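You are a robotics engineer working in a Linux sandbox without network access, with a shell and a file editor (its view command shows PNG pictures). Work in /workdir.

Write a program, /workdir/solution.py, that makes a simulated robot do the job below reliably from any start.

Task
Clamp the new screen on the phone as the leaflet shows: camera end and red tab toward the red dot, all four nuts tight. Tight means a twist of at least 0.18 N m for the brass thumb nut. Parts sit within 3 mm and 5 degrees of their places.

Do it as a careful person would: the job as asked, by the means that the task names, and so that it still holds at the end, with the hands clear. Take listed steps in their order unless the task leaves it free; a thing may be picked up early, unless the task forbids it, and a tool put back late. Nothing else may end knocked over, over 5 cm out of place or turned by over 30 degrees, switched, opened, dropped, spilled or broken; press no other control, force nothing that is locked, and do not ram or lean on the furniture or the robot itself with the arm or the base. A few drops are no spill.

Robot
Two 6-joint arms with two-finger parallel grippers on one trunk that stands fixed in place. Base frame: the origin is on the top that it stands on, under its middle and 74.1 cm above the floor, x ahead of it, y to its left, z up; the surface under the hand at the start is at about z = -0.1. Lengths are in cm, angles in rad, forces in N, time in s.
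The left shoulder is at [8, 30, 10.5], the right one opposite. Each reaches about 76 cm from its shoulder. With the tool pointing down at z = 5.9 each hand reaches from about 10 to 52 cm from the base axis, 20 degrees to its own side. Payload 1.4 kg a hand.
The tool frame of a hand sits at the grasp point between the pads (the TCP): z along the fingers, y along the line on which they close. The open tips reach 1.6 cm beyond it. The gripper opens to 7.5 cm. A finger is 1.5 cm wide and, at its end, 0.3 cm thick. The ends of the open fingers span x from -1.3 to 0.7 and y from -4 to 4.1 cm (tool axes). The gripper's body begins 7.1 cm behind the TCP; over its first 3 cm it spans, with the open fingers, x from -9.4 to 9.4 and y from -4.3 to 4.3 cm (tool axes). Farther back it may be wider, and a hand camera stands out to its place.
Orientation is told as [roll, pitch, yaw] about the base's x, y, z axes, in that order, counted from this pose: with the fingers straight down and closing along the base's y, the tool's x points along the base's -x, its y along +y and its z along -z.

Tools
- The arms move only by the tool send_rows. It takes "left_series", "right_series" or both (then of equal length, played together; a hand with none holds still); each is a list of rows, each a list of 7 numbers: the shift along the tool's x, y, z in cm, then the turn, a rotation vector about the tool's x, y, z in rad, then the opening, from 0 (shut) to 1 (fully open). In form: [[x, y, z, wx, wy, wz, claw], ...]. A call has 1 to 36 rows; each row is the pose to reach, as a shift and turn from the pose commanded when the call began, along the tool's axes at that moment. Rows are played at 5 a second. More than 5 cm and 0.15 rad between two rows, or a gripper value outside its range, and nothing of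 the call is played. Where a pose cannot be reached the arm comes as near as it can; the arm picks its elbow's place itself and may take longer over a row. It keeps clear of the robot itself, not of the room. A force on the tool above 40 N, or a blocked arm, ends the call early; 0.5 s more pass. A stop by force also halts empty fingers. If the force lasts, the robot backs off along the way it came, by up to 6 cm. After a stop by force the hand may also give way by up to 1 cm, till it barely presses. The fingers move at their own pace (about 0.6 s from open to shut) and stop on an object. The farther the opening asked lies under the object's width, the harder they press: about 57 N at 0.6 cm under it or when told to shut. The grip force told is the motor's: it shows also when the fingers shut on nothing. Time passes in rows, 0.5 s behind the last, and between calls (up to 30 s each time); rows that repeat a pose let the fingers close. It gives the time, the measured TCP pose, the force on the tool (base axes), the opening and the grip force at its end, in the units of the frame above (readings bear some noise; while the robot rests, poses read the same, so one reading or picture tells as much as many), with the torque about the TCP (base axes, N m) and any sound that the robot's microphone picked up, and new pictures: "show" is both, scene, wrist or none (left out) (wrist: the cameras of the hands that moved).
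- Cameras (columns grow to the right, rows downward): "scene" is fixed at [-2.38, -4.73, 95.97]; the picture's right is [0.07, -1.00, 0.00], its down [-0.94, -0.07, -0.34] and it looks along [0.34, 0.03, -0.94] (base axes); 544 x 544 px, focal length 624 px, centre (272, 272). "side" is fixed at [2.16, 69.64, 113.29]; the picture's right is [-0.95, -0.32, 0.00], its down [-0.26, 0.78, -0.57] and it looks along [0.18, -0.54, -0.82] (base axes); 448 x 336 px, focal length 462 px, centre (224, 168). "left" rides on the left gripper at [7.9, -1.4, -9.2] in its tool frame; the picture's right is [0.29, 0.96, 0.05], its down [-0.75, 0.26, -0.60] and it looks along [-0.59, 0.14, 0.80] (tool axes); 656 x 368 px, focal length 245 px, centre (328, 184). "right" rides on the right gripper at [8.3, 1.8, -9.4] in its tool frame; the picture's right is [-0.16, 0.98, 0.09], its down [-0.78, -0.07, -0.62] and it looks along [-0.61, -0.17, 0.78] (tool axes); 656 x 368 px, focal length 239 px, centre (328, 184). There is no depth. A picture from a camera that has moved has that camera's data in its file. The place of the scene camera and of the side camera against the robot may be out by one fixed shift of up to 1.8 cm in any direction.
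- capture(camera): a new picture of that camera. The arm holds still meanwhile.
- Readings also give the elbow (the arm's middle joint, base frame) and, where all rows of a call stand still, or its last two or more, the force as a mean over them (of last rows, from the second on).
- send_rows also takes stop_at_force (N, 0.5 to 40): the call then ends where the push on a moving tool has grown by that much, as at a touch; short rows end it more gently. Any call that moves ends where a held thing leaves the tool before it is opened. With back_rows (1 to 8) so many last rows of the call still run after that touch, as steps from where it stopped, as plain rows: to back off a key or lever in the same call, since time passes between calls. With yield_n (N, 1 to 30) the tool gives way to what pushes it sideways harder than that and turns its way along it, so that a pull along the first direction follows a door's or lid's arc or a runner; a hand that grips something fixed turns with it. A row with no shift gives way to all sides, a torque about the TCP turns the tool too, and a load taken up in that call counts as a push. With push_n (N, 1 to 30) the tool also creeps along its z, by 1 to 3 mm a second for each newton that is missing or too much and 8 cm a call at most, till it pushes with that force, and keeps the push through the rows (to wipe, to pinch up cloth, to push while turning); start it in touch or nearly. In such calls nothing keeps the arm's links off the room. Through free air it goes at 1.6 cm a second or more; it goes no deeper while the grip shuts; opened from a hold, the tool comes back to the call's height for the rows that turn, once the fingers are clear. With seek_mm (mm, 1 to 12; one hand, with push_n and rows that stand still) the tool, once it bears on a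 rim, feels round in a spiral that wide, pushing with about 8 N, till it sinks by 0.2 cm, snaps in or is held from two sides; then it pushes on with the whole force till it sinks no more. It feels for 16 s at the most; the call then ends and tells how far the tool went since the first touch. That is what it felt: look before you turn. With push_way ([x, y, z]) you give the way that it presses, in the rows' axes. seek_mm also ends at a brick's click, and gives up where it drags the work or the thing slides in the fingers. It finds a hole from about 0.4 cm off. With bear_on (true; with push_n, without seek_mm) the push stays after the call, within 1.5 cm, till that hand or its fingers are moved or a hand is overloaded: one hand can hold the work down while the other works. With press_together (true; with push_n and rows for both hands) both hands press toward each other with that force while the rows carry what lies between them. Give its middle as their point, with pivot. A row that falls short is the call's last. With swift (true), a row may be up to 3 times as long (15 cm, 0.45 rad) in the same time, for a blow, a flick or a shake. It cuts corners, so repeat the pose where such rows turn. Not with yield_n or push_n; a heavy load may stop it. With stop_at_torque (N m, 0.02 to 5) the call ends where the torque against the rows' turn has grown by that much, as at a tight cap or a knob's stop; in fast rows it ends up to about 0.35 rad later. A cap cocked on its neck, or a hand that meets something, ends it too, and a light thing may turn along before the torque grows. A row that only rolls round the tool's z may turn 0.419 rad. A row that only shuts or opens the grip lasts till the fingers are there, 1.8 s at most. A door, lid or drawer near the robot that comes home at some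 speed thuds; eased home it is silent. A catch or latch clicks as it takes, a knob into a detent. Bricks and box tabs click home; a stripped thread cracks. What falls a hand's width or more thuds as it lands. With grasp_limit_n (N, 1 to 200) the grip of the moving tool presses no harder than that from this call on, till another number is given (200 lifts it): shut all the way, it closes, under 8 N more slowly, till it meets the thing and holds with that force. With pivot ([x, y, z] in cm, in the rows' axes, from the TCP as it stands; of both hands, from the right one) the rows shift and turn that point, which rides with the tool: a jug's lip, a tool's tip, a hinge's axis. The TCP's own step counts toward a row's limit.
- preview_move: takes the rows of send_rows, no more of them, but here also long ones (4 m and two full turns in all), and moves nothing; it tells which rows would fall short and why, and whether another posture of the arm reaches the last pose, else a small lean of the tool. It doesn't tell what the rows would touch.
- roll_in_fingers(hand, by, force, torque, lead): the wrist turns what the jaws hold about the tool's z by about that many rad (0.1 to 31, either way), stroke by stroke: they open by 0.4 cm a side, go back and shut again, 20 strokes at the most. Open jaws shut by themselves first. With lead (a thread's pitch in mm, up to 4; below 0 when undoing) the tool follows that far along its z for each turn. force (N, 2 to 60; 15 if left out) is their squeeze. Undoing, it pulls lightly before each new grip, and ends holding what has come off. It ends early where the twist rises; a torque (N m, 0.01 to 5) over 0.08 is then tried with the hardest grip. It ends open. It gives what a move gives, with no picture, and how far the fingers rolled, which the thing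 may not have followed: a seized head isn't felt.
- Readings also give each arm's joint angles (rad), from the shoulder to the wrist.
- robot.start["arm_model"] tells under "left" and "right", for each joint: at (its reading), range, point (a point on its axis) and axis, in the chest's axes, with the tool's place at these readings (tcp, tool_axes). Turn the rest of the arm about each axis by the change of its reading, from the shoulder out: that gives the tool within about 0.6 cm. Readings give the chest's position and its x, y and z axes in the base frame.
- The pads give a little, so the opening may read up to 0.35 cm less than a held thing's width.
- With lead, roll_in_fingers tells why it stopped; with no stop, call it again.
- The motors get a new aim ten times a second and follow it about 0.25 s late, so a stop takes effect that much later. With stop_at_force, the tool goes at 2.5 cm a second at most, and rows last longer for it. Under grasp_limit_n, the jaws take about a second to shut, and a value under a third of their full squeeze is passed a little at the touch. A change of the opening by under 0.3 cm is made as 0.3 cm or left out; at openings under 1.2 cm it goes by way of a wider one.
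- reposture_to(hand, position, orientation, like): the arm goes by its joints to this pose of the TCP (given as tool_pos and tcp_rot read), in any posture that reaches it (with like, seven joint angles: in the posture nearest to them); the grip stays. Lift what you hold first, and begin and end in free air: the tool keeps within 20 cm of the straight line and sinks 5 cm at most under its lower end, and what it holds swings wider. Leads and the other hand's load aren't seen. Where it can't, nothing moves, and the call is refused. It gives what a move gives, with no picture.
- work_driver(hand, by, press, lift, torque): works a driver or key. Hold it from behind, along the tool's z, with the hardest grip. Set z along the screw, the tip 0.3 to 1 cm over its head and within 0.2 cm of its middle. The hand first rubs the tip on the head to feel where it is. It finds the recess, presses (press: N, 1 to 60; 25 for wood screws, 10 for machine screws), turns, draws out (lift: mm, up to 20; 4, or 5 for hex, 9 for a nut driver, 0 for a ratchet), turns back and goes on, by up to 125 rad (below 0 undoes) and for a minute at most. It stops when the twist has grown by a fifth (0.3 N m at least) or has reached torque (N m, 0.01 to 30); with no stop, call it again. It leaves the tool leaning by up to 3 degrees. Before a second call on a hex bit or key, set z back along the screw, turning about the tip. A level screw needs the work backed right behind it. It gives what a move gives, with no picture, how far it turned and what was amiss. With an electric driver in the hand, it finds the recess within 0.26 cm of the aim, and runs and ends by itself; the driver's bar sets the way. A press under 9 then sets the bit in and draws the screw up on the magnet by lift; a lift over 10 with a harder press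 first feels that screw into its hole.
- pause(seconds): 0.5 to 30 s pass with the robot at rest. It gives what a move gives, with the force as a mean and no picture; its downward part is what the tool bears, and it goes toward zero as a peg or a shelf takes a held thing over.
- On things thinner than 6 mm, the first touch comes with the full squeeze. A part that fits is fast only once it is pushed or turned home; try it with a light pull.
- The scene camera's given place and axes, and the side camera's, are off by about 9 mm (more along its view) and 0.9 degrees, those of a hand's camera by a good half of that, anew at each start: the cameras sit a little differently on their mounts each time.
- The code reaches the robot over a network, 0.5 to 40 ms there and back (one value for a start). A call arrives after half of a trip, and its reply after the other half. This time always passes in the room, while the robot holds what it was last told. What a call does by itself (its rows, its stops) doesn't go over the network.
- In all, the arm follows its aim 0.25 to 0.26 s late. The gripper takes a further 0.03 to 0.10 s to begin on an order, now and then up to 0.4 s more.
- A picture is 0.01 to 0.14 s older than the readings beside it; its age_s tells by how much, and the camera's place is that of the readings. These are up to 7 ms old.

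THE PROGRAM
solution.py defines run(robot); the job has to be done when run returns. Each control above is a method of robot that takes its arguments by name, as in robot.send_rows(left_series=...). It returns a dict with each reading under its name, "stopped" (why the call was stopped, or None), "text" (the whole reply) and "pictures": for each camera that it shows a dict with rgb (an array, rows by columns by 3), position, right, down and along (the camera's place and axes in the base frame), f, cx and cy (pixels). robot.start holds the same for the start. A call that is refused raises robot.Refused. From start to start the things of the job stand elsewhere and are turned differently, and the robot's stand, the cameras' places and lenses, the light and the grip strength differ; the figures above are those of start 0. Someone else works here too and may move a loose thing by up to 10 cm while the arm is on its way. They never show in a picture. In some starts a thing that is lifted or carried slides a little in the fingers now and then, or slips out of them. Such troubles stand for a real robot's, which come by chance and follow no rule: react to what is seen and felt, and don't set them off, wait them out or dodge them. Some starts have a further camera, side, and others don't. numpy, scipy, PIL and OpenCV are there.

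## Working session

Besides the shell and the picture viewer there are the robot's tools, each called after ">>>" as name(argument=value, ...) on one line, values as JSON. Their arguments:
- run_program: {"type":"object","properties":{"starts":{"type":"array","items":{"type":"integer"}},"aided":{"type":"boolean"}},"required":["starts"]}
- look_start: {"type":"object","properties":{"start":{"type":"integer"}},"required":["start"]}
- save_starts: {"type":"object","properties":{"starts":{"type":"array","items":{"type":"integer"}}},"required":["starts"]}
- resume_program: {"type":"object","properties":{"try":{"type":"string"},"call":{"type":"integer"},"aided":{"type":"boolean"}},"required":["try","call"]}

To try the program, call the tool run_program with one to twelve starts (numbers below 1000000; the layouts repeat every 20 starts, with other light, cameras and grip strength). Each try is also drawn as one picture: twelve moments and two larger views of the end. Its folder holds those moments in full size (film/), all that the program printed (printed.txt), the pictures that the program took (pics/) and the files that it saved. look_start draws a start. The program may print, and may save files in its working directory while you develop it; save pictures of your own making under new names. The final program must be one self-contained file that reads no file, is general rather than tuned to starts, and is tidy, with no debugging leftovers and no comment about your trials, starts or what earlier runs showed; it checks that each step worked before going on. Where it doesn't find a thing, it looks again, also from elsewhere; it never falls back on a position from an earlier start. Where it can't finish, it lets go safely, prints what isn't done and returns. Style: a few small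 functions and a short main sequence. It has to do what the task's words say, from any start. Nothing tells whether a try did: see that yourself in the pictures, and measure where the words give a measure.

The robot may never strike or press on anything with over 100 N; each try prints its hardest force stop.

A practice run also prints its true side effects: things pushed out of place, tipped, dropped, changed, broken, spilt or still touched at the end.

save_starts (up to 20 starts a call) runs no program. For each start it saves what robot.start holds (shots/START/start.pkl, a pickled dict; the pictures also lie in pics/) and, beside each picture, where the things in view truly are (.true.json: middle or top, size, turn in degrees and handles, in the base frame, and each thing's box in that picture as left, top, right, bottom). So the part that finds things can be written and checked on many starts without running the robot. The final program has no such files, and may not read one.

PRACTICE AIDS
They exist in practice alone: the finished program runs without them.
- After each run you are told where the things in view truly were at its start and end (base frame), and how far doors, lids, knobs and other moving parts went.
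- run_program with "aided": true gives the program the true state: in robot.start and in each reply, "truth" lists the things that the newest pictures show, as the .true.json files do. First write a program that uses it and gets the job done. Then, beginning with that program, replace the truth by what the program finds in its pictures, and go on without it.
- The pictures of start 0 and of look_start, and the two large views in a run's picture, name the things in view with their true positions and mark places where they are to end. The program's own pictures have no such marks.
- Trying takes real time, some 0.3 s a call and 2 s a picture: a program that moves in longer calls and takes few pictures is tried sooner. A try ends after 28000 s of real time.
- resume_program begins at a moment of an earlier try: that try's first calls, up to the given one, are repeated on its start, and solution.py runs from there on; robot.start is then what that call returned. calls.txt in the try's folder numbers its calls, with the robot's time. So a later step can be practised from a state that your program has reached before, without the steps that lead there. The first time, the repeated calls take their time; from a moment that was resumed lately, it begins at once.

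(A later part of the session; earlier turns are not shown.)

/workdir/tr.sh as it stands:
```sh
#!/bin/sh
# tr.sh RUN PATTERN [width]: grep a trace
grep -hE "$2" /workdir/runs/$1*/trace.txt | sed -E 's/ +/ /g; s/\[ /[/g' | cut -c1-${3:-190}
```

>>> run_program(starts=[70,61,66,82,88,83,75,73,69,74,78,79], aided=true)

```text
start 70: the program ran to its end; ended at 1037 s after 1429 calls; force stops 6, the hardest at 45 N; side effects: none; picture: runs/035_start70/film.png
truly, at the start (base frame, cm): press base middle [25.0, -4.6, 3.0], turned -104.0 degrees; screenless phone middle [29.4, 11.2, 1.8], turned 164.0 degrees; red-tabbed screen middle [29.9, 21.7, 1.6], turned 171.0 degrees; orange press pad middle [40.4, 14.9, 0.5], turned -98.0 degrees; press plate middle [39.2, -11.8, 1.7], turned -104.0 degrees; white stop sleeve middle [15.4, -32.7, 1.3], turned 5.0 degrees; white stop sleeve middle [36.9, -33.6, 1.3], turned 31.0 degrees; white stop sleeve middle [28.2, -24.9, 1.3], turned 56.0 degrees; white stop sleeve middle [13.7, -0.3, 1.3], turned -3.0 degrees; brass thumb nut middle [2.9, -15.9, 0.7], turned -145.0 degrees; brass thumb nut middle [7.2, -9.1, 0.7], turned -58.0 degrees; brass thumb nut middle [18.7, -36.6, 0.7], turned 7.0 degrees; brass thumb nut middle [38.1, 2.4, 0.7], turned 4.0 degrees; charge gauge middle [35.1, 36.7, 1.4], turned -102.0 degrees; green button middle [48.7, 34.6, 0.4], turned -73.0 degrees; red fuse middle [36.2, 42.1, 1.4], turned -102.0 degrees
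truly, at the end (base frame, cm): press base middle [25.0, -4.6, 3.0], turned -104.0 degrees; screenless phone middle [25.1, -4.6, 2.5], turned -104.0 degrees; red-tabbed screen middle [25.0, -4.6, 3.0], turned -104.0 degrees; orange press pad middle [25.1, -4.5, 3.6], turned -103.0 degrees; press plate middle [25.0, -4.5, 5.9], turned -103.0 degrees; white stop sleeve middle [31.1, -0.6, 2.8], turned 33.0 degrees; white stop sleeve middle [21.6, 1.7, 2.8], turned 54.0 degrees; white stop sleeve middle [19.1, -8.6, 2.8], turned 175.0 degrees; white stop sleeve middle [28.6, -10.9, 2.8], turned 29.0 degrees; brass thumb nut middle [19.1, -8.6, 6.5], turned 119.0 degrees; brass thumb nut middle [28.5, -10.9, 6.5], turned -145.0 degrees; brass thumb nut middle [21.5, 1.7, 6.5], turned 14.0 degrees; brass thumb nut middle [31.0, -0.6, 6.5], turned -112.0 degrees; corner guard middle [27.9, 42.4, 1.0], turned -63.0 degrees; corner guard middle [32.1, 43.8, 1.0], turned -85.0 degrees; charging board middle [37.4, 48.1, 1.9], turned -102.0 degrees
Trying again, as the screen is not held well.
Trying again, as the sleeve needs another grip.
Trying again, as the sleeve needs another grip.
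Trying again, as the nut does not go in.
Trying again, as the right arm was stopped (stopped in row 10 (right hand): the force on the tool passed its limit at 44 N (the readings are from after the stop) (hand on the robot's body); the commanded pose is now the measured one).
Trying again, as the nut does not go in.
Trying again, as the right arm was stopped (stopped in row 9 (right hand): the force on the tool passed its limit at 44 N (the readings are from after the stop) (hand on the robot's body); the commanded pose is now the measured one).
Trying again, as the right arm was stopped (stopped in row 10 (right hand): the force on the tool passed its limit at 43 N (the readings are from after the stop) (hand on the robot's body); the commanded pose is now the measured one).
Trying again, as the right arm was stopped (stopped in row 10 (right hand): the force on the tool passed its limit at 43 N (the readings are from after the stop) (hand on the robot's body); the commanded pose is now the measured one).
Trying again, as the right arm was stopped (stopped in row 9 (right hand): the force on the tool passed its limit at 45 N (the readings are from after the stop) (hand on the robot's body); the commanded pose is now the measured one).
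Trying again, as the right arm was stopped (stopped in row 10 (right hand): the force on the tool passed its limit at 42 N (the readings are from after the stop) (hand on the robot's body); the commanded pose is now the measured one).
The screen is clamped and all four nuts are tight.

start 61: the program ran to its end; ended at 714 s after 825 calls; force stops 0; side effects: none; picture: runs/035_start61/film.png
truly, at the start (base frame, cm): press base middle [31.4, 12.2, 2.4], turned -77.0 degrees; screenless phone middle [27.2, 28.8, 1.3], turned -167.0 degrees; red-tabbed screen middle [22.9, 37.0, 1.1], turned 167.0 degrees; orange press pad middle [43.4, 33.6, -0.1], turned -95.0 degrees; press plate middle [45.6, 16.2, 1.1], turned 103.0 degrees; white stop sleeve middle [24.4, -7.0, 0.8], turned -97.0 degrees; white stop sleeve middle [14.6, -1.1, 0.8], turned -116.0 degrees; white stop sleeve middle [30.9, -11.8, 0.8], turned -110.0 degrees; white stop sleeve middle [21.2, 0.8, 0.8], turned -34.0 degrees; brass thumb nut middle [13.3, -22.8, 0.1], turned -146.0 degrees; brass thumb nut middle [15.3, 8.8, 0.1], turned -155.0 degrees; brass thumb nut middle [26.6, -19.6, 0.1], turned -22.0 degrees; brass thumb nut middle [41.3, -6.4, 0.1], turned -29.0 degrees; screen press leaflet middle [62.7, 17.6, 12.1], turned -79.0 degrees; green button middle [28.9, 49.4, -0.1], turned -113.0 degrees; charge gauge middle [23.1, 53.3, 0.8], turned -79.0 degrees
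truly, at the end (base frame, cm): press base middle [31.4, 12.2, 2.4], turned -77.0 degrees; screenless phone middle [31.3, 12.2, 1.9], turned -77.0 degrees; red-tabbed screen middle [31.4, 12.2, 2.3], turned -77.0 degrees; orange press pad middle [31.4, 12.2, 3.0], turned 102.0 degrees; press plate middle [31.4, 12.3, 5.2], turned 103.0 degrees; white stop sleeve middle [27.9, 6.2, 2.2], turned 4.0 degrees; white stop sleeve middle [25.6, 16.2, 2.2], turned -163.0 degrees; white stop sleeve middle [37.1, 8.2, 2.2], turned 99.0 degrees; white stop sleeve middle [34.9, 18.3, 2.2], turned -66.0 degrees; brass thumb nut middle [34.8, 18.3, 5.9], turned -164.0 degrees; brass thumb nut middle [37.1, 8.2, 5.9], turned 113.0 degrees; brass thumb nut middle [27.9, 6.2, 5.9], turned -110.0 degrees; brass thumb nut middle [25.6, 16.2, 5.9], turned 107.0 degrees; charge gauge middle [23.1, 53.3, 0.8], turned -79.0 degrees; corner guard middle [17.5, 55.9, 0.4], turned -36.0 degrees; corner guard middle [11.1, 50.7, 0.4], turned -90.0 degrees
Trying again, as the left arm was stopped (stopped in row 4 (left hand): the held thing left the tool; the commanded pose is now the measured one).
Trying again, as the sleeve lies on another face.
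Trying again, as the lying sleeve lies on another face.
The screen is clamped and all four nuts are tight.

start 66: the program ran to its end; ended at 706 s after 724 calls; force stops 0; side effects: none; picture: runs/035_start66/film.png
truly, at the start (base frame, cm): press base middle [28.2, 2.4, 2.4], turned -107.0 degrees; screenless phone middle [51.3, 25.6, -0.3], turned -101.0 degrees; red-tabbed screen middle [33.4, 30.3, 1.0], turned 171.0 degrees; orange press pad middle [32.2, 21.3, 1.4], turned 179.0 degrees; press plate middle [44.2, 2.1, 1.1], turned -103.0 degrees; white stop sleeve middle [10.3, -13.0, 0.7], turned 29.0 degrees; white stop sleeve middle [55.3, -25.1, 0.7], turned -69.0 degrees; white stop sleeve middle [23.9, -18.7, 0.7], turned -136.0 degrees; white stop sleeve middle [26.0, -11.7, 0.7], turned -13.0 degrees; brass thumb nut middle [21.1, -16.1, 0.1], turned 178.0 degrees; brass thumb nut middle [11.9, 8.1, 0.1], turned 130.0 degrees; brass thumb nut middle [15.2, -0.6, 0.1], turned 72.0 degrees; brass thumb nut middle [27.5, -23.1, 0.1], turned -47.0 degrees; green button middle [47.2, 39.6, -0.2], turned -80.0 degrees; charge gauge middle [39.3, 44.7, 0.7], turned -103.0 degrees; corner guard middle [29.1, 40.0, 0.4], turned -108.0 degrees
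truly, at the end (base frame, cm): press base middle [28.2, 2.4, 2.4], turned -107.0 degrees; screenless phone middle [28.2, 2.5, 1.9], turned -107.0 degrees; red-tabbed screen middle [28.2, 2.4, 2.4], turned -107.0 degrees; orange press pad middle [28.3, 2.4, 3.0], turned 73.0 degrees; press plate middle [28.2, 2.5, 5.3], turned 73.0 degrees; white stop sleeve middle [22.0, -1.3, 2.2], turned 119.0 degrees; white stop sleeve middle [34.4, 6.1, 2.2], turned -99.0 degrees; white stop sleeve middle [31.3, -4.1, 2.2], turned -151.0 degrees; white stop sleeve middle [25.0, 9.0, 2.2], turned -99.0 degrees; brass thumb nut middle [31.3, -4.1, 5.9], turned 59.0 degrees; brass thumb nut middle [25.0, 9.0, 5.9], turned 34.0 degrees; brass thumb nut middle [21.9, -1.3, 5.9], turned -81.0 degrees; brass thumb nut middle [34.4, 6.1, 5.9], turned -138.0 degrees; corner guard middle [29.1, 40.0, 0.4], turned -108.0 degrees; charge gauge middle [39.3, 44.7, 0.7], turned -103.0 degrees; red fuse middle [40.6, 50.1, 0.7], turned -103.0 degrees
The screen is clamped and all four nuts are tight.

start 82: the program ran to its end; ended at 802 s after 731 calls; force stops 0; side effects: none; picture: runs/035_start82/film.png
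truly, at the start (base frame, cm): press base middle [22.5, 12.9, 2.3], turned 6.0 degrees; screenless phone middle [33.2, 26.7, 1.0], turned 163.0 degrees; red-tabbed screen middle [32.8, 39.0, 0.8], turned -178.0 degrees; orange press pad middle [46.8, 29.2, -0.3], turned -94.0 degrees; press plate middle [43.4, 7.3, 0.9], turned -92.0 degrees; white stop sleeve middle [30.8, -0.5, 0.6], turned 125.0 degrees; white stop sleeve middle [26.7, -15.9, 0.6], turned -115.0 degrees; white stop sleeve middle [39.1, -21.2, 0.6], turned -179.0 degrees; white stop sleeve middle [22.3, -3.2, 0.6], turned -42.0 degrees; brass thumb nut middle [15.8, -20.6, -0.1], turned 10.0 degrees; brass thumb nut middle [38.2, -9.8, -0.1], turned 55.0 degrees; brass thumb nut middle [45.8, -8.6, -0.1], turned 93.0 degrees; brass thumb nut middle [52.0, -15.0, -0.1], turned 40.0 degrees; corner guard middle [30.7, 51.7, 0.2], turned -89.0 degrees; charge gauge middle [36.3, 54.1, 0.5], turned -95.0 degrees; torch block middle [40.4, 55.8, -0.1], turned -162.0 degrees
truly, at the end (base frame, cm): press base middle [22.5, 12.9, 2.3], turned 6.0 degrees; screenless phone middle [22.6, 12.9, 1.7], turned 6.0 degrees; red-tabbed screen middle [22.5, 12.9, 2.2], turned 6.0 degrees; orange press pad middle [22.4, 13.0, 2.9], turned 6.0 degrees; press plate middle [22.6, 13.0, 5.2], turned 6.0 degrees; white stop sleeve middle [27.4, 18.5, 2.1], turned -140.0 degrees; white stop sleeve middle [28.4, 8.4, 2.1], turned -24.0 degrees; white stop sleeve middle [17.6, 7.5, 2.1], turned -44.0 degrees; white stop sleeve middle [16.7, 17.3, 2.1], turned 50.0 degrees; brass thumb nut middle [28.4, 8.5, 5.8], turned -8.0 degrees; brass thumb nut middle [17.6, 7.4, 5.8], turned -16.0 degrees; brass thumb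 nut middle [27.4, 18.4, 5.8], turned 9.0 degrees; brass thumb nut middle [16.7, 17.4, 5.8], turned 31.0 degrees; corner guard middle [30.7, 51.7, 0.2], turned -89.0 degrees; charge gauge middle [36.3, 54.1, 0.5], turned -95.0 degrees; red fuse middle [36.7, 59.3, 0.4], turned -95.0 degrees
The screen is clamped and all four nuts are tight.

start 88: the program ran to its end; ended at 612 s after 511 calls; force stops 0; side effects: none; picture: runs/035_start88/film.png
truly, at the start (base frame, cm): press base middle [30.7, -4.3, 2.6], turned 94.0 degrees; screenless phone middle [27.1, 13.4, 1.6], turned -179.0 degrees; red-tabbed screen middle [28.3, 23.0, 1.4], turned -164.0 degrees; orange press pad middle [42.7, 19.4, 0.3], turned -85.0 degrees; press plate middle [43.7, 3.0, 1.3], turned -85.0 degrees; white stop sleeve middle [30.7, -28.7, 1.0], turned -103.0 degrees; white stop sleeve middle [10.6, 1.1, 1.0], turned -141.0 degrees; white stop sleeve middle [18.6, -13.8, 1.0], turned 56.0 degrees; white stop sleeve middle [29.9, -18.9, 1.0], turned -158.0 degrees; brass thumb nut middle [48.2, -25.2, 0.4], turned -89.0 degrees; brass thumb nut middle [33.0, -39.1, 0.4], turned 7.0 degrees; brass thumb nut middle [31.8, -23.1, 0.4], turned -96.0 degrees; green button middle [37.2, 33.7, 0.3], turned -33.0 degrees; torch block middle [37.7, 39.2, 0.6], turned -152.0 degrees; charge gauge middle [26.2, 37.7, 1.2], turned -84.0 degrees; lamp lens middle [43.6, 44.8, 0.3], turned -86.0 degrees
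truly, at the end (base frame, cm): press base middle [30.6, -4.4, 2.6], turned 94.0 degrees; screenless phone middle [30.6, -4.4, 2.0], turned 94.0 degrees; red-tabbed screen middle [30.6, -4.4, 2.5], turned 94.0 degrees; orange press pad middle [30.5, -4.3, 3.1], turned -86.0 degrees; press plate middle [30.7, -4.4, 5.1], turned -85.0 degrees; white stop sleeve middle [34.7, 0.7, 2.4], turned -147.0 degrees; white stop sleeve middle [35.4, -8.9, 2.4], turned -84.0 degrees; white stop sleeve middle [26.6, -9.5, 2.4], turned -39.0 degrees; white stop sleeve middle [25.9, 0.0, 2.4], turned -43.0 degrees; brass thumb nut middle [35.4, -8.9, 5.7], turned -105.0 degrees; brass thumb nut middle [34.7, 0.7, 5.7], turned 84.0 degrees; brass thumb nut middle [26.6, -9.5, 5.7], turned -50.0 degrees; brass thumb nut middle [25.9, 0.1, 5.7], turned -174.0 degrees; red fuse middle [25.7, 43.1, 1.1], turned -84.0 degrees; charge gauge middle [26.2, 37.7, 1.2], turned -84.0 degrees; torch block middle [37.7, 39.2, 0.6], turned -152.0 degrees
The screen is clamped and all four nuts are tight.

start 83: the program ran to its end; ended at 757 s after 671 calls; force stops 0; side effects: none; picture: runs/035_start83/film.png
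truly, at the start (base frame, cm): press base middle [26.0, 5.3, 2.8], turned 3.0 degrees; screenless phone middle [31.1, 18.4, 1.6], turned 167.0 degrees; red-tabbed screen middle [31.8, 27.7, 1.4], turned 178.0 degrees; orange press pad middle [41.6, 29.5, 0.3], turned -89.0 degrees; press plate middle [44.8, 3.3, 1.4], turned -88.0 degrees; white stop sleeve middle [44.4, -7.7, 1.1], turned 171.0 degrees; white stop sleeve middle [42.9, 14.9, 1.1], turned 130.0 degrees; white stop sleeve middle [25.5, -16.9, 1.1], turned -153.0 degrees; white stop sleeve middle [39.0, -23.2, 1.1], turned -105.0 degrees; brass thumb nut middle [12.0, -17.7, 0.4], turned 29.0 degrees; brass thumb nut middle [20.2, 16.1, 0.4], turned 121.0 degrees; brass thumb nut middle [32.7, -7.5, 0.4], turned 79.0 degrees; brass thumb nut middle [26.5, -6.4, 0.4], turned -107.0 degrees; green button middle [37.0, 45.4, 0.2], turned -40.0 degrees; torch block middle [44.3, 45.2, 0.5], turned 149.0 degrees; charge gauge middle [32.1, 45.9, 1.1], turned -91.0 degrees
truly, at the end (base frame, cm): press base middle [26.0, 5.3, 2.8], turned 3.0 degrees; screenless phone middle [26.0, 5.3, 2.3], turned 3.0 degrees; red-tabbed screen middle [26.0, 5.3, 2.8], turned 3.0 degrees; orange press pad middle [25.9, 5.4, 3.4], turned 3.0 degrees; press plate middle [25.9, 5.4, 5.7], turned 3.0 degrees; white stop sleeve middle [31.6, 0.7, 2.6], turned -95.0 degrees; white stop sleeve middle [20.3, 10.0, 2.6], turned -176.0 degrees; white stop sleeve middle [31.0, 10.5, 2.6], turned -40.0 degrees; brass thumb nut middle [20.9, 0.1, 6.4], turned -43.0 degrees; brass thumb nut middle [31.1, 10.5, 6.4], turned -46.0 degrees; brass thumb nut middle [31.6, 0.6, 6.4], turned -102.0 degrees; brass thumb nut middle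 [20.3, 10.0, 6.4], turned 162.0 degrees; corner guard middle [26.7, 49.2, 0.7], turned -60.0 degrees; corner guard middle [27.4, 43.6, 0.7], turned -47.0 degrees; corner guard middle [21.4, 56.2, 0.7], turned -77.0 degrees; charge gauge middle [32.1, 45.9, 1.1], turned -91.0 degrees
Trying again, as the nut is not where it was.
Trying again, as the right arm was stopped (stopped in row 5 (right hand): the held thing left the tool; the commanded pose is now the measured one).
The screen is clamped and all four nuts are tight.

start 75: the program ran to its end; ended at 542 s after 612 calls; force stops 0; side effects: none; picture: runs/035_start75/film.png
truly, at the start (base frame, cm): press base middle [19.7, -0.9, 2.1], turned 92.0 degrees; screenless phone middle [21.6, 19.1, 1.2], turned 179.0 degrees; red-tabbed screen middle [19.7, 30.5, 1.0], turned -158.0 degrees; orange press pad middle [36.6, 28.1, -0.2], turned -58.0 degrees; press plate middle [37.1, -2.3, 0.8], turned 97.0 degrees; white stop sleeve middle [6.5, -13.7, 0.6], turned -44.0 degrees; white stop sleeve middle [30.5, 17.9, 0.6], turned 149.0 degrees; white stop sleeve middle [10.0, -10.5, 0.6], turned 127.0 degrees; white stop sleeve middle [12.5, -22.3, 0.6], turned 136.0 degrees; brass thumb nut middle [4.4, 7.7, -0.1], turned 160.0 degrees; brass thumb nut middle [27.5, -16.7, -0.1], turned 84.0 degrees; brass thumb nut middle [40.6, -14.4, -0.1], turned 46.0 degrees; brass thumb nut middle [30.2, -26.9, -0.1], turned -37.0 degrees; green button middle [32.5, 47.9, -0.2], turned -117.0 degrees; screen press leaflet middle [56.3, 7.1, 12.3], turned -83.0 degrees; charge gauge middle [19.4, 45.4, 0.7], turned -83.0 degrees
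truly, at the end (base frame, cm): press base middle [19.7, -1.0, 2.1], turned 93.0 degrees; screenless phone middle [19.7, -0.9, 1.6], turned 93.0 degrees; red-tabbed screen middle [19.7, -1.0, 2.0], turned 93.0 degrees; orange press pad middle [19.6, -1.1, 2.6], turned -87.0 degrees; press plate middle [19.8, -1.0, 4.6], turned 93.0 degrees; white stop sleeve middle [24.3, -5.6, 1.9], turned -111.0 degrees; white stop sleeve middle [15.1, 3.5, 1.9], turned 17.0 degrees; white stop sleeve middle [23.8, 4.0, 1.9], turned 85.0 degrees; white stop sleeve middle [15.6, -5.9, 1.9], turned 52.0 degrees; brass thumb nut middle [15.6, -5.9, 5.2], turned 105.0 degrees; brass thumb nut middle [23.8, 3.9, 5.2], turned 9.0 degrees; brass thumb nut middle [24.3, -5.5, 5.2], turned -112.0 degrees; brass thumb nut middle [15.1, 3.5, 5.2], turned -81.0 degrees; charge gauge middle [19.4, 45.4, 0.7], turned -83.0 degrees; torch block middle [25.6, 51.8, 0.2], turned -177.0 degrees; corner guard middle [13.8, 44.5, 0.4], turned -38.0 degrees
Trying again, as the sleeve is not where it was.
The screen is clamped and all four nuts are tight.

start 73: the program ran to its end; ended at 605 s after 589 calls; force stops 0; side effects: none; picture: runs/035_start73/film.png
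truly, at the start (base frame, cm): press base middle [19.8, -4.0, 2.0], turned -174.0 degrees; screenless phone middle [19.0, 22.7, 1.1], turned -162.0 degrees; red-tabbed screen middle [20.9, 31.5, 0.9], turned -173.0 degrees; orange press pad middle [31.1, 26.5, -0.3], turned -91.0 degrees; press plate middle [37.2, 9.6, 0.8], turned -87.0 degrees; white stop sleeve middle [33.8, -22.6, 0.5], turned 49.0 degrees; white stop sleeve middle [40.2, -16.7, 0.5], turned 117.0 degrees; white stop sleeve middle [20.5, -26.1, 0.5], turned -65.0 degrees; white stop sleeve middle [40.0, -10.9, 0.5], turned -45.0 degrees; brass thumb nut middle [11.5, -19.3, -0.1], turned 36.0 degrees; brass thumb nut middle [24.1, -20.3, -0.1], turned -178.0 degrees; brass thumb nut middle [32.9, -12.3, -0.1], turned -55.0 degrees; brass thumb nut middle [16.6, -25.5, -0.1], turned 170.0 degrees; screen press leaflet middle [54.8, 5.4, 11.8], turned -86.0 degrees; corner guard middle [14.6, 46.3, 0.2], turned -125.0 degrees; lamp lens middle [39.7, 61.5, -0.2], turned -85.0 degrees
truly, at the end (base frame, cm): press base middle [19.8, -4.0, 2.0], turned -174.0 degrees; screenless phone middle [19.8, -4.0, 1.5], turned -174.0 degrees; red-tabbed screen middle [19.8, -4.0, 1.9], turned -174.0 degrees; orange press pad middle [19.7, -4.0, 2.5], turned -174.0 degrees; press plate middle [19.8, -4.0, 4.5], turned 6.0 degrees; white stop sleeve middle [14.7, -0.2, 1.8], turned 7.0 degrees; white stop sleeve middle [24.0, 0.8, 1.8], turned -171.0 degrees; white stop sleeve middle [15.5, -8.8, 1.8], turned -59.0 degrees; white stop sleeve middle [24.9, -7.8, 1.8], turned -151.0 degrees; brass thumb nut middle [24.0, 0.8, 5.1], turned -39.0 degrees; brass thumb nut middle [24.9, -7.8, 5.1], turned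 88.0 degrees; brass thumb nut middle [14.6, -0.2, 5.1], turned -115.0 degrees; brass thumb nut middle [15.5, -8.8, 5.1], turned 146.0 degrees; charge gauge middle [20.7, 46.9, 0.7], turned -87.0 degrees; corner guard middle [14.6, 46.3, 0.2], turned -125.0 degrees; green button middle [32.4, 52.8, -0.3], turned -32.0 degrees
Trying again, as the screen does not lie in its seat.
Trying again, as the right arm was stopped (out of reach).
The screen is clamped and all four nuts are tight.

start 69: the program ran to its end; ended at 810 s after 839 calls; force stops 0; side effects: none; picture: runs/035_start69/film.png
truly, at the start (base frame, cm): press base middle [26.0, 14.0, 2.8], turned -78.0 degrees; screenless phone middle [22.3, 32.7, 1.6], turned -161.0 degrees; red-tabbed screen middle [18.7, 42.5, 1.4], turned -175.0 degrees; orange press pad middle [33.4, 43.1, 0.3], turned -90.0 degrees; press plate middle [40.4, 18.9, 1.5], turned -78.0 degrees; white stop sleeve middle [14.3, -9.5, 1.2], turned 15.0 degrees; white stop sleeve middle [43.5, 3.3, 1.2], turned 138.0 degrees; white stop sleeve middle [32.4, -14.5, 1.2], turned -86.0 degrees; white stop sleeve middle [14.5, 0.7, 1.2], turned -175.0 degrees; brass thumb nut middle [11.0, 16.0, 0.5], turned 170.0 degrees; brass thumb nut middle [10.2, -14.3, 0.5], turned -98.0 degrees; brass thumb nut middle [35.6, -0.8, 0.5], turned -41.0 degrees; brass thumb nut middle [28.3, -10.9, 0.5], turned -176.0 degrees; screen press leaflet middle [57.2, 22.5, 13.0], turned -78.0 degrees; charge gauge middle [17.1, 57.7, 1.1], turned -78.0 degrees; lamp lens middle [32.4, 66.7, 0.3], turned -108.0 degrees
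truly, at the end (base frame, cm): press base middle [25.9, 14.0, 2.8], turned -78.0 degrees; screenless phone middle [42.1, -4.9, 0.1], turned 12.0 degrees; red-tabbed screen middle [25.9, 14.0, 2.0], turned -78.0 degrees; orange press pad middle [25.9, 14.0, 2.7], turned -78.0 degrees; press plate middle [25.9, 14.0, 5.7], turned -78.0 degrees; white stop sleeve middle [29.6, 20.2, 2.6], turned 123.0 degrees; white stop sleeve middle [22.3, 7.8, 2.6], turned 104.0 degrees; white stop sleeve middle [31.8, 9.8, 2.6], turned -155.0 degrees; white stop sleeve middle [20.0, 18.2, 2.6], turned -66.0 degrees; brass thumb nut middle [31.8, 9.8, 6.4], turned 51.0 degrees; brass thumb nut middle [22.2, 7.7, 6.4], turned 172.0 degrees; brass thumb nut middle [29.6, 20.2, 6.4], turned -137.0 degrees; brass thumb nut middle [20.0, 18.2, 6.4], turned 25.0 degrees; charge gauge middle [17.1, 57.7, 1.1], turned -78.0 degrees; green button middle [22.1, 59.8, 0.3], turned -31.0 degrees; corner guard middle [11.4, 58.2, 0.8], turned -74.0 degrees
Trying again, as the screen does not lie in its seat.
Trying again, as the screen does not go in.
Trying again, as the right arm was stopped (out of reach).
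The screen is clamped and all four nuts are tight.

start 74: the program ran to its end; ended at 624 s after 508 calls; force stops 0; side effects: none; picture: runs/035_start74/film.png
truly, at the start (base frame, cm): press base middle [22.4, -0.8, 2.1], turned 12.0 degrees; screenless phone middle [31.5, 23.1, 1.1], turned -166.0 degrees; red-tabbed screen middle [26.8, 33.9, 0.9], turned -179.0 degrees; orange press pad middle [47.1, 25.8, -0.2], turned -91.0 degrees; press plate middle [47.4, 3.6, 0.8], turned -177.0 degrees; white stop sleeve middle [46.4, -8.9, 0.5], turned -41.0 degrees; white stop sleeve middle [52.1, -10.8, 0.5], turned -121.0 degrees; white stop sleeve middle [22.5, -11.1, 0.5], turned 52.0 degrees; white stop sleeve middle [38.9, -20.5, 0.5], turned -67.0 degrees; brass thumb nut middle [23.8, -21.7, -0.1], turned -82.0 degrees; brass thumb nut middle [31.7, 8.9, -0.1], turned 70.0 degrees; brass thumb nut middle [29.0, -16.1, -0.1], turned 125.0 degrees; brass thumb nut middle [35.7, -13.2, -0.1], turned 42.0 degrees; green button middle [35.6, 45.7, -0.2], turned -92.0 degrees; lamp lens middle [45.9, 55.7, -0.2], turned -123.0 degrees; screen press leaflet middle [65.4, 6.9, 11.6], turned -85.0 degrees
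truly, at the end (base frame, cm): press base middle [22.4, -0.8, 2.1], turned 12.0 degrees; screenless phone middle [22.3, -0.8, 1.6], turned 12.0 degrees; red-tabbed screen middle [22.3, -0.7, 2.0], turned 12.0 degrees; orange press pad middle [22.5, -0.8, 2.6], turned 12.0 degrees; press plate middle [22.3, -0.7, 4.7], turned -167.0 degrees; white stop sleeve middle [18.6, -6.0, 1.9], turned 36.0 degrees; white stop sleeve middle [28.0, -4.0, 1.9], turned 94.0 degrees; white stop sleeve middle [16.7, 2.5, 1.9], turned -25.0 degrees; white stop sleeve middle [26.1, 4.6, 1.9], turned 57.0 degrees; brass thumb nut middle [16.7, 2.5, 5.2], turned -160.0 degrees; brass thumb nut middle [26.1, 4.6, 5.2], turned -128.0 degrees; brass thumb nut middle [18.6, -6.1, 5.2], turned 55.0 degrees; brass thumb nut middle [28.0, -4.1, 5.2], turned -47.0 degrees; green button middle [35.6, 45.7, -0.2], turned -92.0 degrees
Trying again, as the sleeve is not where it was.
Trying again, as the nut does not go in.
Trying again, as the right arm was stopped (stopped in row 6 (right hand): the held thing left the tool; the commanded pose is now the measured one).
The screen is clamped and all four nuts are tight.

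start 78: the program ran to its end; ended at 728 s after 672 calls; force stops 0; side effects: none; picture: runs/035_start78/film.png
truly, at the start (base frame, cm): press base middle [31.7, 10.4, 2.9], turned -87.0 degrees; screenless phone middle [29.5, 28.5, 1.8], turned 180.0 degrees; red-tabbed screen middle [26.7, 37.2, 1.6], turned 174.0 degrees; orange press pad middle [43.9, 37.4, 0.5], turned -47.0 degrees; press plate middle [47.1, 12.6, 1.6], turned 92.0 degrees; white stop sleeve middle [21.7, 11.2, 1.3], turned 65.0 degrees; white stop sleeve middle [16.1, 22.7, 1.3], turned -25.0 degrees; white stop sleeve middle [34.8, -8.7, 1.3], turned 52.0 degrees; white stop sleeve middle [38.5, -19.6, 1.3], turned -98.0 degrees; brass thumb nut middle [17.8, -1.1, 0.6], turned 98.0 degrees; brass thumb nut middle [47.6, -16.3, 0.6], turned 176.0 degrees; brass thumb nut middle [19.9, -9.7, 0.6], turned -83.0 degrees; brass thumb nut middle [35.8, -13.8, 0.6], turned -7.0 degrees; green button middle [41.0, 52.0, 0.4], turned -51.0 degrees; screen press leaflet middle [64.5, 14.2, 12.5], turned -84.0 degrees; charge gauge middle [28.4, 53.7, 1.3], turned -84.0 degrees
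truly, at the end (base frame, cm): press base middle [31.6, 10.4, 2.9], turned -87.0 degrees; screenless phone middle [31.6, 10.4, 2.4], turned -87.0 degrees; red-tabbed screen middle [31.6, 10.4, 2.9], turned -87.0 degrees; orange press pad middle [31.6, 10.4, 3.5], turned -87.0 degrees; press plate middle [31.6, 10.4, 5.7], turned 93.0 degrees; white stop sleeve middle [26.7, 15.3, 2.7], turned -157.0 degrees; white stop sleeve middle [36.0, 15.8, 2.7], turned -152.0 degrees; white stop sleeve middle [27.2, 5.1, 2.7], turned 150.0 degrees; white stop sleeve middle [36.7, 5.5, 2.7], turned 18.0 degrees; brass thumb nut middle [26.7, 15.3, 6.4], turned 2.0 degrees; brass thumb nut middle [36.1, 15.8, 6.4], turned 147.0 degrees; brass thumb nut middle [36.6, 5.5, 6.4], turned 179.0 degrees; brass thumb nut middle [27.2, 5.0, 6.4], turned -84.0 degrees; corner guard middle [22.8, 52.0, 1.0], turned -109.0 degrees; charge gauge middle [28.4, 53.7, 1.3], turned -84.0 degrees; red fuse middle [27.9, 58.8, 1.2], turned -84.0 degrees
Trying again, as the sleeve is not where it was.
The screen is clamped and all four nuts are tight.

start 79: the program ran to its end; ended at 815 s after 898 calls; force stops 0; side effects: none; picture: runs/035_start79/film.png
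truly, at the start (base frame, cm): press base middle [22.6, 9.9, 2.6], turned -92.0 degrees; screenless phone middle [21.0, 25.5, 1.5], turned -178.0 degrees; red-tabbed screen middle [22.2, 34.7, 1.3], turned 167.0 degrees; orange press pad middle [37.6, 26.8, 0.2], turned -65.0 degrees; press plate middle [36.9, 8.7, 1.3], turned -98.0 degrees; white stop sleeve middle [23.1, -9.3, 1.0], turned 68.0 degrees; white stop sleeve middle [12.3, -9.4, 1.0], turned 97.0 degrees; white stop sleeve middle [10.1, 6.2, 1.0], turned -10.0 degrees; white stop sleeve middle [7.3, -7.2, 1.0], turned -166.0 degrees; brass thumb nut middle [29.5, -4.2, 0.3], turned -138.0 degrees; brass thumb nut middle [13.8, -5.2, 0.3], turned 97.0 degrees; brass thumb nut middle [20.8, -3.8, 0.3], turned -164.0 degrees; brass thumb nut middle [34.5, -7.0, 0.3], turned 161.0 degrees; green button middle [34.4, 45.0, 0.2], turned -77.0 degrees; torch block middle [37.3, 53.1, 0.4], turned -165.0 degrees; screen press leaflet middle [54.8, 6.8, 12.2], turned -93.0 degrees
truly, at the end (base frame, cm): press base middle [22.6, 9.9, 2.6], turned -92.0 degrees; screenless phone middle [22.6, 9.9, 2.1], turned -92.0 degrees; red-tabbed screen middle [22.6, 10.0, 2.6], turned -92.0 degrees; orange press pad middle [22.5, 10.1, 3.2], turned -92.0 degrees; press plate middle [22.7, 10.0, 5.4], turned -92.0 degrees; white stop sleeve middle [27.1, 4.7, 2.4], turned 11.0 degrees; white stop sleeve middle [18.1, 15.3, 2.4], turned 173.0 degrees; white stop sleeve middle [27.5, 15.0, 2.4], turned -3.0 degrees; white stop sleeve middle [17.7, 4.9, 2.4], turned -66.0 degrees; brass thumb nut middle [27.5, 14.9, 5.9], turned 112.0 degrees; brass thumb nut middle [17.7, 5.0, 5.9], turned -28.0 degrees; brass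 thumb nut middle [18.1, 15.2, 5.9], turned 92.0 degrees; brass thumb nut middle [27.1, 4.7, 5.9], turned 49.0 degrees; charge gauge middle [25.1, 51.2, 1.0], turned -93.0 degrees; corner guard middle [12.4, 50.7, 0.7], turned -110.0 degrees; green button middle [34.4, 45.0, 0.2], turned -77.0 degrees
Trying again, as the left arm was stopped (stopped in row 5 (left hand): the held thing left the tool; the commanded pose is now the measured one).
Trying again, as the left arm was stopped (stopped in row 17 (left hand): the held thing left the tool; the commanded pose is now the measured one).
Trying again, as the left arm was stopped (stopped in row 5 (left hand): the held thing left the tool; the commanded pose is now the measured one).
Trying again, as the sleeve is not where it was.
Trying again, as the left arm was stopped (out of reach).
Trying again, as the left arm was stopped (out of reach).
The screen is clamped and all four nuts are tight.
```

```bash
cd /workdir; ./tr.sh 035_start69 '=====|PLAN|see |SEATED|TROUBLE|laid|sink|held|DIP|down|sweep (phone|screen)' 230 | head -80
```

```text
[0 0s] ===== get_bearings
[20 37s] ===== bring phone
[21 37s] sweep phone []
[21 37s] sweep screen [(0.56, [18.9, 42.9])]
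[23 44s] sweep phone [(0.99, [22.4, 33.1])]
[23 44s] sweep screen [(0.75, [18.9, 42.6])]
[46 44s] sweep screen [(0.76, [18.9, 42.6])]
[46 44s] PLAN phone 11.955 left -0.2 ([22.4, 33.1], 17, 0.2) ([25.0, -3.0], 38, 0.9) None
[48 55s] see phone 0.983 364 [0.98] [8.67 5.62 9.57 -10.86 -16.88 -43.78] [([22.3, 32.7, 1.6], -161.0, 0)]
[50 57s] see phone 0.992 373 [0.99] [-0.56 -0.25 -0.38 -6.18 1.04 1.2 ] [([22.3, 32.7, 1.6], -161.0, 0)]
[52 60s] down [0.74 0.64 -0.78 -1.29 2.2 -3.92]
[55 63s] held 0.987 352 [-0.21 0.13 0.03 -1.87 0.14 -1.11] 5.893 [([22.6, 32.8, 4.4], -161.0, 0)]
[60 71s] laid 0.885
[62 74s] ===== bring phone
[63 74s] sweep phone []
[63 74s] sweep screen [(0.78, [18.9, 42.6])]
[63 74s] PLAN phone 4.473 right 0.2 ([25.0, -3.0], 33, -1.1) ([26.0, 13.7], 48, 0.6) (0, 0, 0.6)
[66 85s] see phone 0.992 367 [0.99] [0.79 -0.98 -6.16 3.57 -1.96 3.12] [([25.3, -2.6, 0.1], 172.0, 0)]
[68 87s] see phone 0.992 370 [0.99] [0.13 -0.31 -0.27 1.05 0.86 0.06] [([25.3, -2.6, 0.1], 172.0, 0)]
[69 89s] down [-0.69 -1.4 0.36 5.35 4.17 -8.37]
[72 92s] held 0.987 352 [0.53 -0.35 -0.22 -0.26 -0.08 -1.74] 5.884 [([24.5, -2.9, 2.5], 172.0, 1)]
[74 97s] held 0.99 350 [0.1 0.01 0.05 -1.51 -14.43 -0.87] 5.884 [([26.4, 13.5, 3.9], -79.0, 3)]
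[76 99s] held 0.992 351 [0.1 -0.01 0.05 0.2 -7.21 -0.21] 5.888 [([26.2, 13.8, 4.0], -78.0, 1)]
[78 101s] DIP [-0.34 -0.81 -1.27 0.41 -6.07 0.06]
[83 106s] sink 0.199 1.713
[86 108s] SEATED phone 0.944 335 [0.5 -0.63 1.47] 0.007 [([25.9, 14.0, 2.3], -78.0, 0)]
[86 108s] ===== bring screen
[87 108s] sweep screen [(0.73, [19.1, 42.4])]
[119 115s] PLAN screen 9.816 left 0 ([19.1, 42.4], 18, -0.6) ([25.0, -3.0], 38, 1.2) None
[121 123s] see screen 0.751 105 [0.75] [9.04 3.33 8.23 -8.75 -0.61 -119.93] [([18.7, 42.5, 1.4], -175.0, 0)]
[123 125s] see screen 0.821 125 [0.82] [0.02 -0.04 -0.44 -1.74 2.31 1.8 ] [([18.7, 42.5, 1.4], -175.0, 0)]
[124 126s] down [-0.23 0.25 -0.73 -1.61 -0.87 -3.96]
[127 130s] held 0.815 106 [-2.47 0.07 -0.45 9.92 -21.96 3.22] 5.892 [([18.4, 42.2, 4.4], -175.0, 1)]
[133 141s] laid 0.938
[135 144s] ===== bring screen
[136 144s] sweep screen [(0.59, [8.0, 20.7])]
[136 144s] PLAN screen 3.699 right 0.2 ([24.9, -3.0], 33, -0.8) ([26.1, 13.7], 48, 0.6) (0, 0, 1.3)
[139 154s] see screen 0.929 125 [0.93] [1.38 -3.25 -7.82 4.17 -6.83 -10.06] [([24.9, -2.3, -0.1], -169.0, 0)]
[141 156s] see screen 0.961 133 [0.96] [-0.21 -0.04 -0.19 1.31 -0. -2.14] [([24.9, -2.3, -0.1], -169.0, 0)]
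[144 160s] down [-1.74 -1.3 1.77 6.57 -5.92 -2.19]
[147 163s] held 0.912 115 [-0.19 -0.12 -0.28 -2.58 1.5 -0.3 ] 5.873 [([24.4, -2.9, 2.5], -169.0, 1)]
[149 168s] held 0.84 106 [0.28 0.02 0.03 -1.81 -0.08 -0.26] 5.873 [([26.2, 13.6, 4.6], -79.0, 1)]
[151 169s] held 0.763 98 [-0.31 -0.02 0.02 0.27 -2.17 -0.48] 5.873 [([26.3, 13.8, 3.6], -79.0, 1)]
[160 178s] DIP [2.66 0.9 -1.02 0.31 -11.98 -2.18]
[165 182s] sink 0.547 0.97
[168 185s] SEATED screen 0.772 109 [2.87 1.36 4.1 ] 0.055 [([26.1, 13.7, 3.2], -78.0, 4)]
[168 185s] TROUBLE the screen does not lie in its seat 
[169 190s] ===== bring screen
[170 190s] sweep screen [(0.85, [26.2, 14.1])]
[170 190s] PLAN screen 3.352 left 0.2 ([26.0, 13.6], 26, -0.7) ([26.1, 13.7], 26, -0.7) (0, 0, 1.3)
[172 196s] see screen 0.719 113 [0.72] [1.17 1.7 8.95 -1.79 -65.97 6.03] [([26.1, 13.7, 3.2], -78.0, 4)]
[174 198s] see screen 0.675 113 [0.68] [-0.2 0.28 -0.67 0.8 1.2 3.42] [([26.1, 13.7, 3.2], -78.0, 4)]
[176 201s] down [-0.37 -0.09 -1.25 2.6 3.01 1.51]
[179 205s] held 0.812 99 [0.9 -0.05 0.11 -0.11 -2.7 -2.77] 5.902 [([25.2, 14.5, 5.6], -79.0, 3)]
[181 206s] held 0.786 95 [0.03 0.03 -0.04 0.83 0.96 0.77] 5.902 [([25.8, 14.0, 4.9], -79.0, 1)]
[183 208s] held 0.79 95 [0.16 -0.07 0.11 3.53 38.23 -0.9 ] 5.907 [([26.1, 13.9, 4.2], -78.0, 2)]
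[192 217s] DIP [0.44 0.31 4.6 13.17 24.75 5.52]
[194 219s] sink 1.33 0.969
[196 220s] held 0.754 92 [-0.49 0.02 -0.25 -4.95 68.86 2.63] 5.908 [([25.8, 14.1, 4.7], -78.0, 7)]
[198 222s] held 0.794 99 [0.55 0.04 -0.17 7.82 20.85 2.4 ] 5.91 [([25.9, 13.9, 4.3], -78.0, 1)]
[200 225s] DIP [1.99 1.66 3.5 24.04 19.69 4.69]
[202 227s] sink 1.254 0.969
[204 228s] held 0.75 93 [-0.73 0.19 1.21 -17.83 53.43 -4. ] 5.91 [([25.9, 14.1, 4.6], -79.0, 11)]
[206 230s] held 0.724 89 [0.8 -0.13 -0.65 31.23 23.94 -0.61] 5.91 [([25.9, 13.9, 4.4], -78.0, 3)]
[215 239s] DIP [-0.41 1.22 2.38 39.23 17.42 21.39]
[218 242s] sink 1.012 0.968
[220 244s] held 0.758 90 [-2.62 0.21 2.82 -7.63 19.69 2.84] 5.911 [([25.9, 14.0, 5.0], -79.0, 13)]
[222 246s] held 0.741 91 [1.01 -0.16 -0.52 28.92 13.95 -2.05] 5.91 [([25.9, 13.9, 4.3], -78.0, 3)]
[231 255s] DIP [0.02 1.29 1.58 43.7 19.18 24.21]
[235 260s] sink 0.761 0.969
[236 262s] TROUBLE the screen does not go in 
[241 276s] laid 1.53
[244 285s] ===== bring screen
[245 285s] sweep screen [(0.89, [36.6, 7.2])]
[246 285s] PLAN screen 25.448 left 0 ([36.6, 7.2], 38, -0.8) ([25.0, -3.0], 38, 1.1) None
[248 296s] see screen 0.955 103 [0.96] [3.73 -0.75 10.31 -174.75 109.15 97.3 ] [([36.5, 7.3, 1.2], -79.0, 11)]
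[250 299s] see screen 0.955 94 [0.96] [-0.54 1.03 0.76 5.21 4.24 0.86] [([36.5, 7.3, 1.2], -79.0, 11)]
[251 300s] down [-1.06 1.22 0.27 15.9 21.59 -1.66]
[254 303s] held 0.91 74 [-0.2 0.2 -0.45 3.93 0.53 -6.65] 5.9 [([36.7, 7.1, 3.2], -79.0, 8)]
[260 313s] laid 0.797
```

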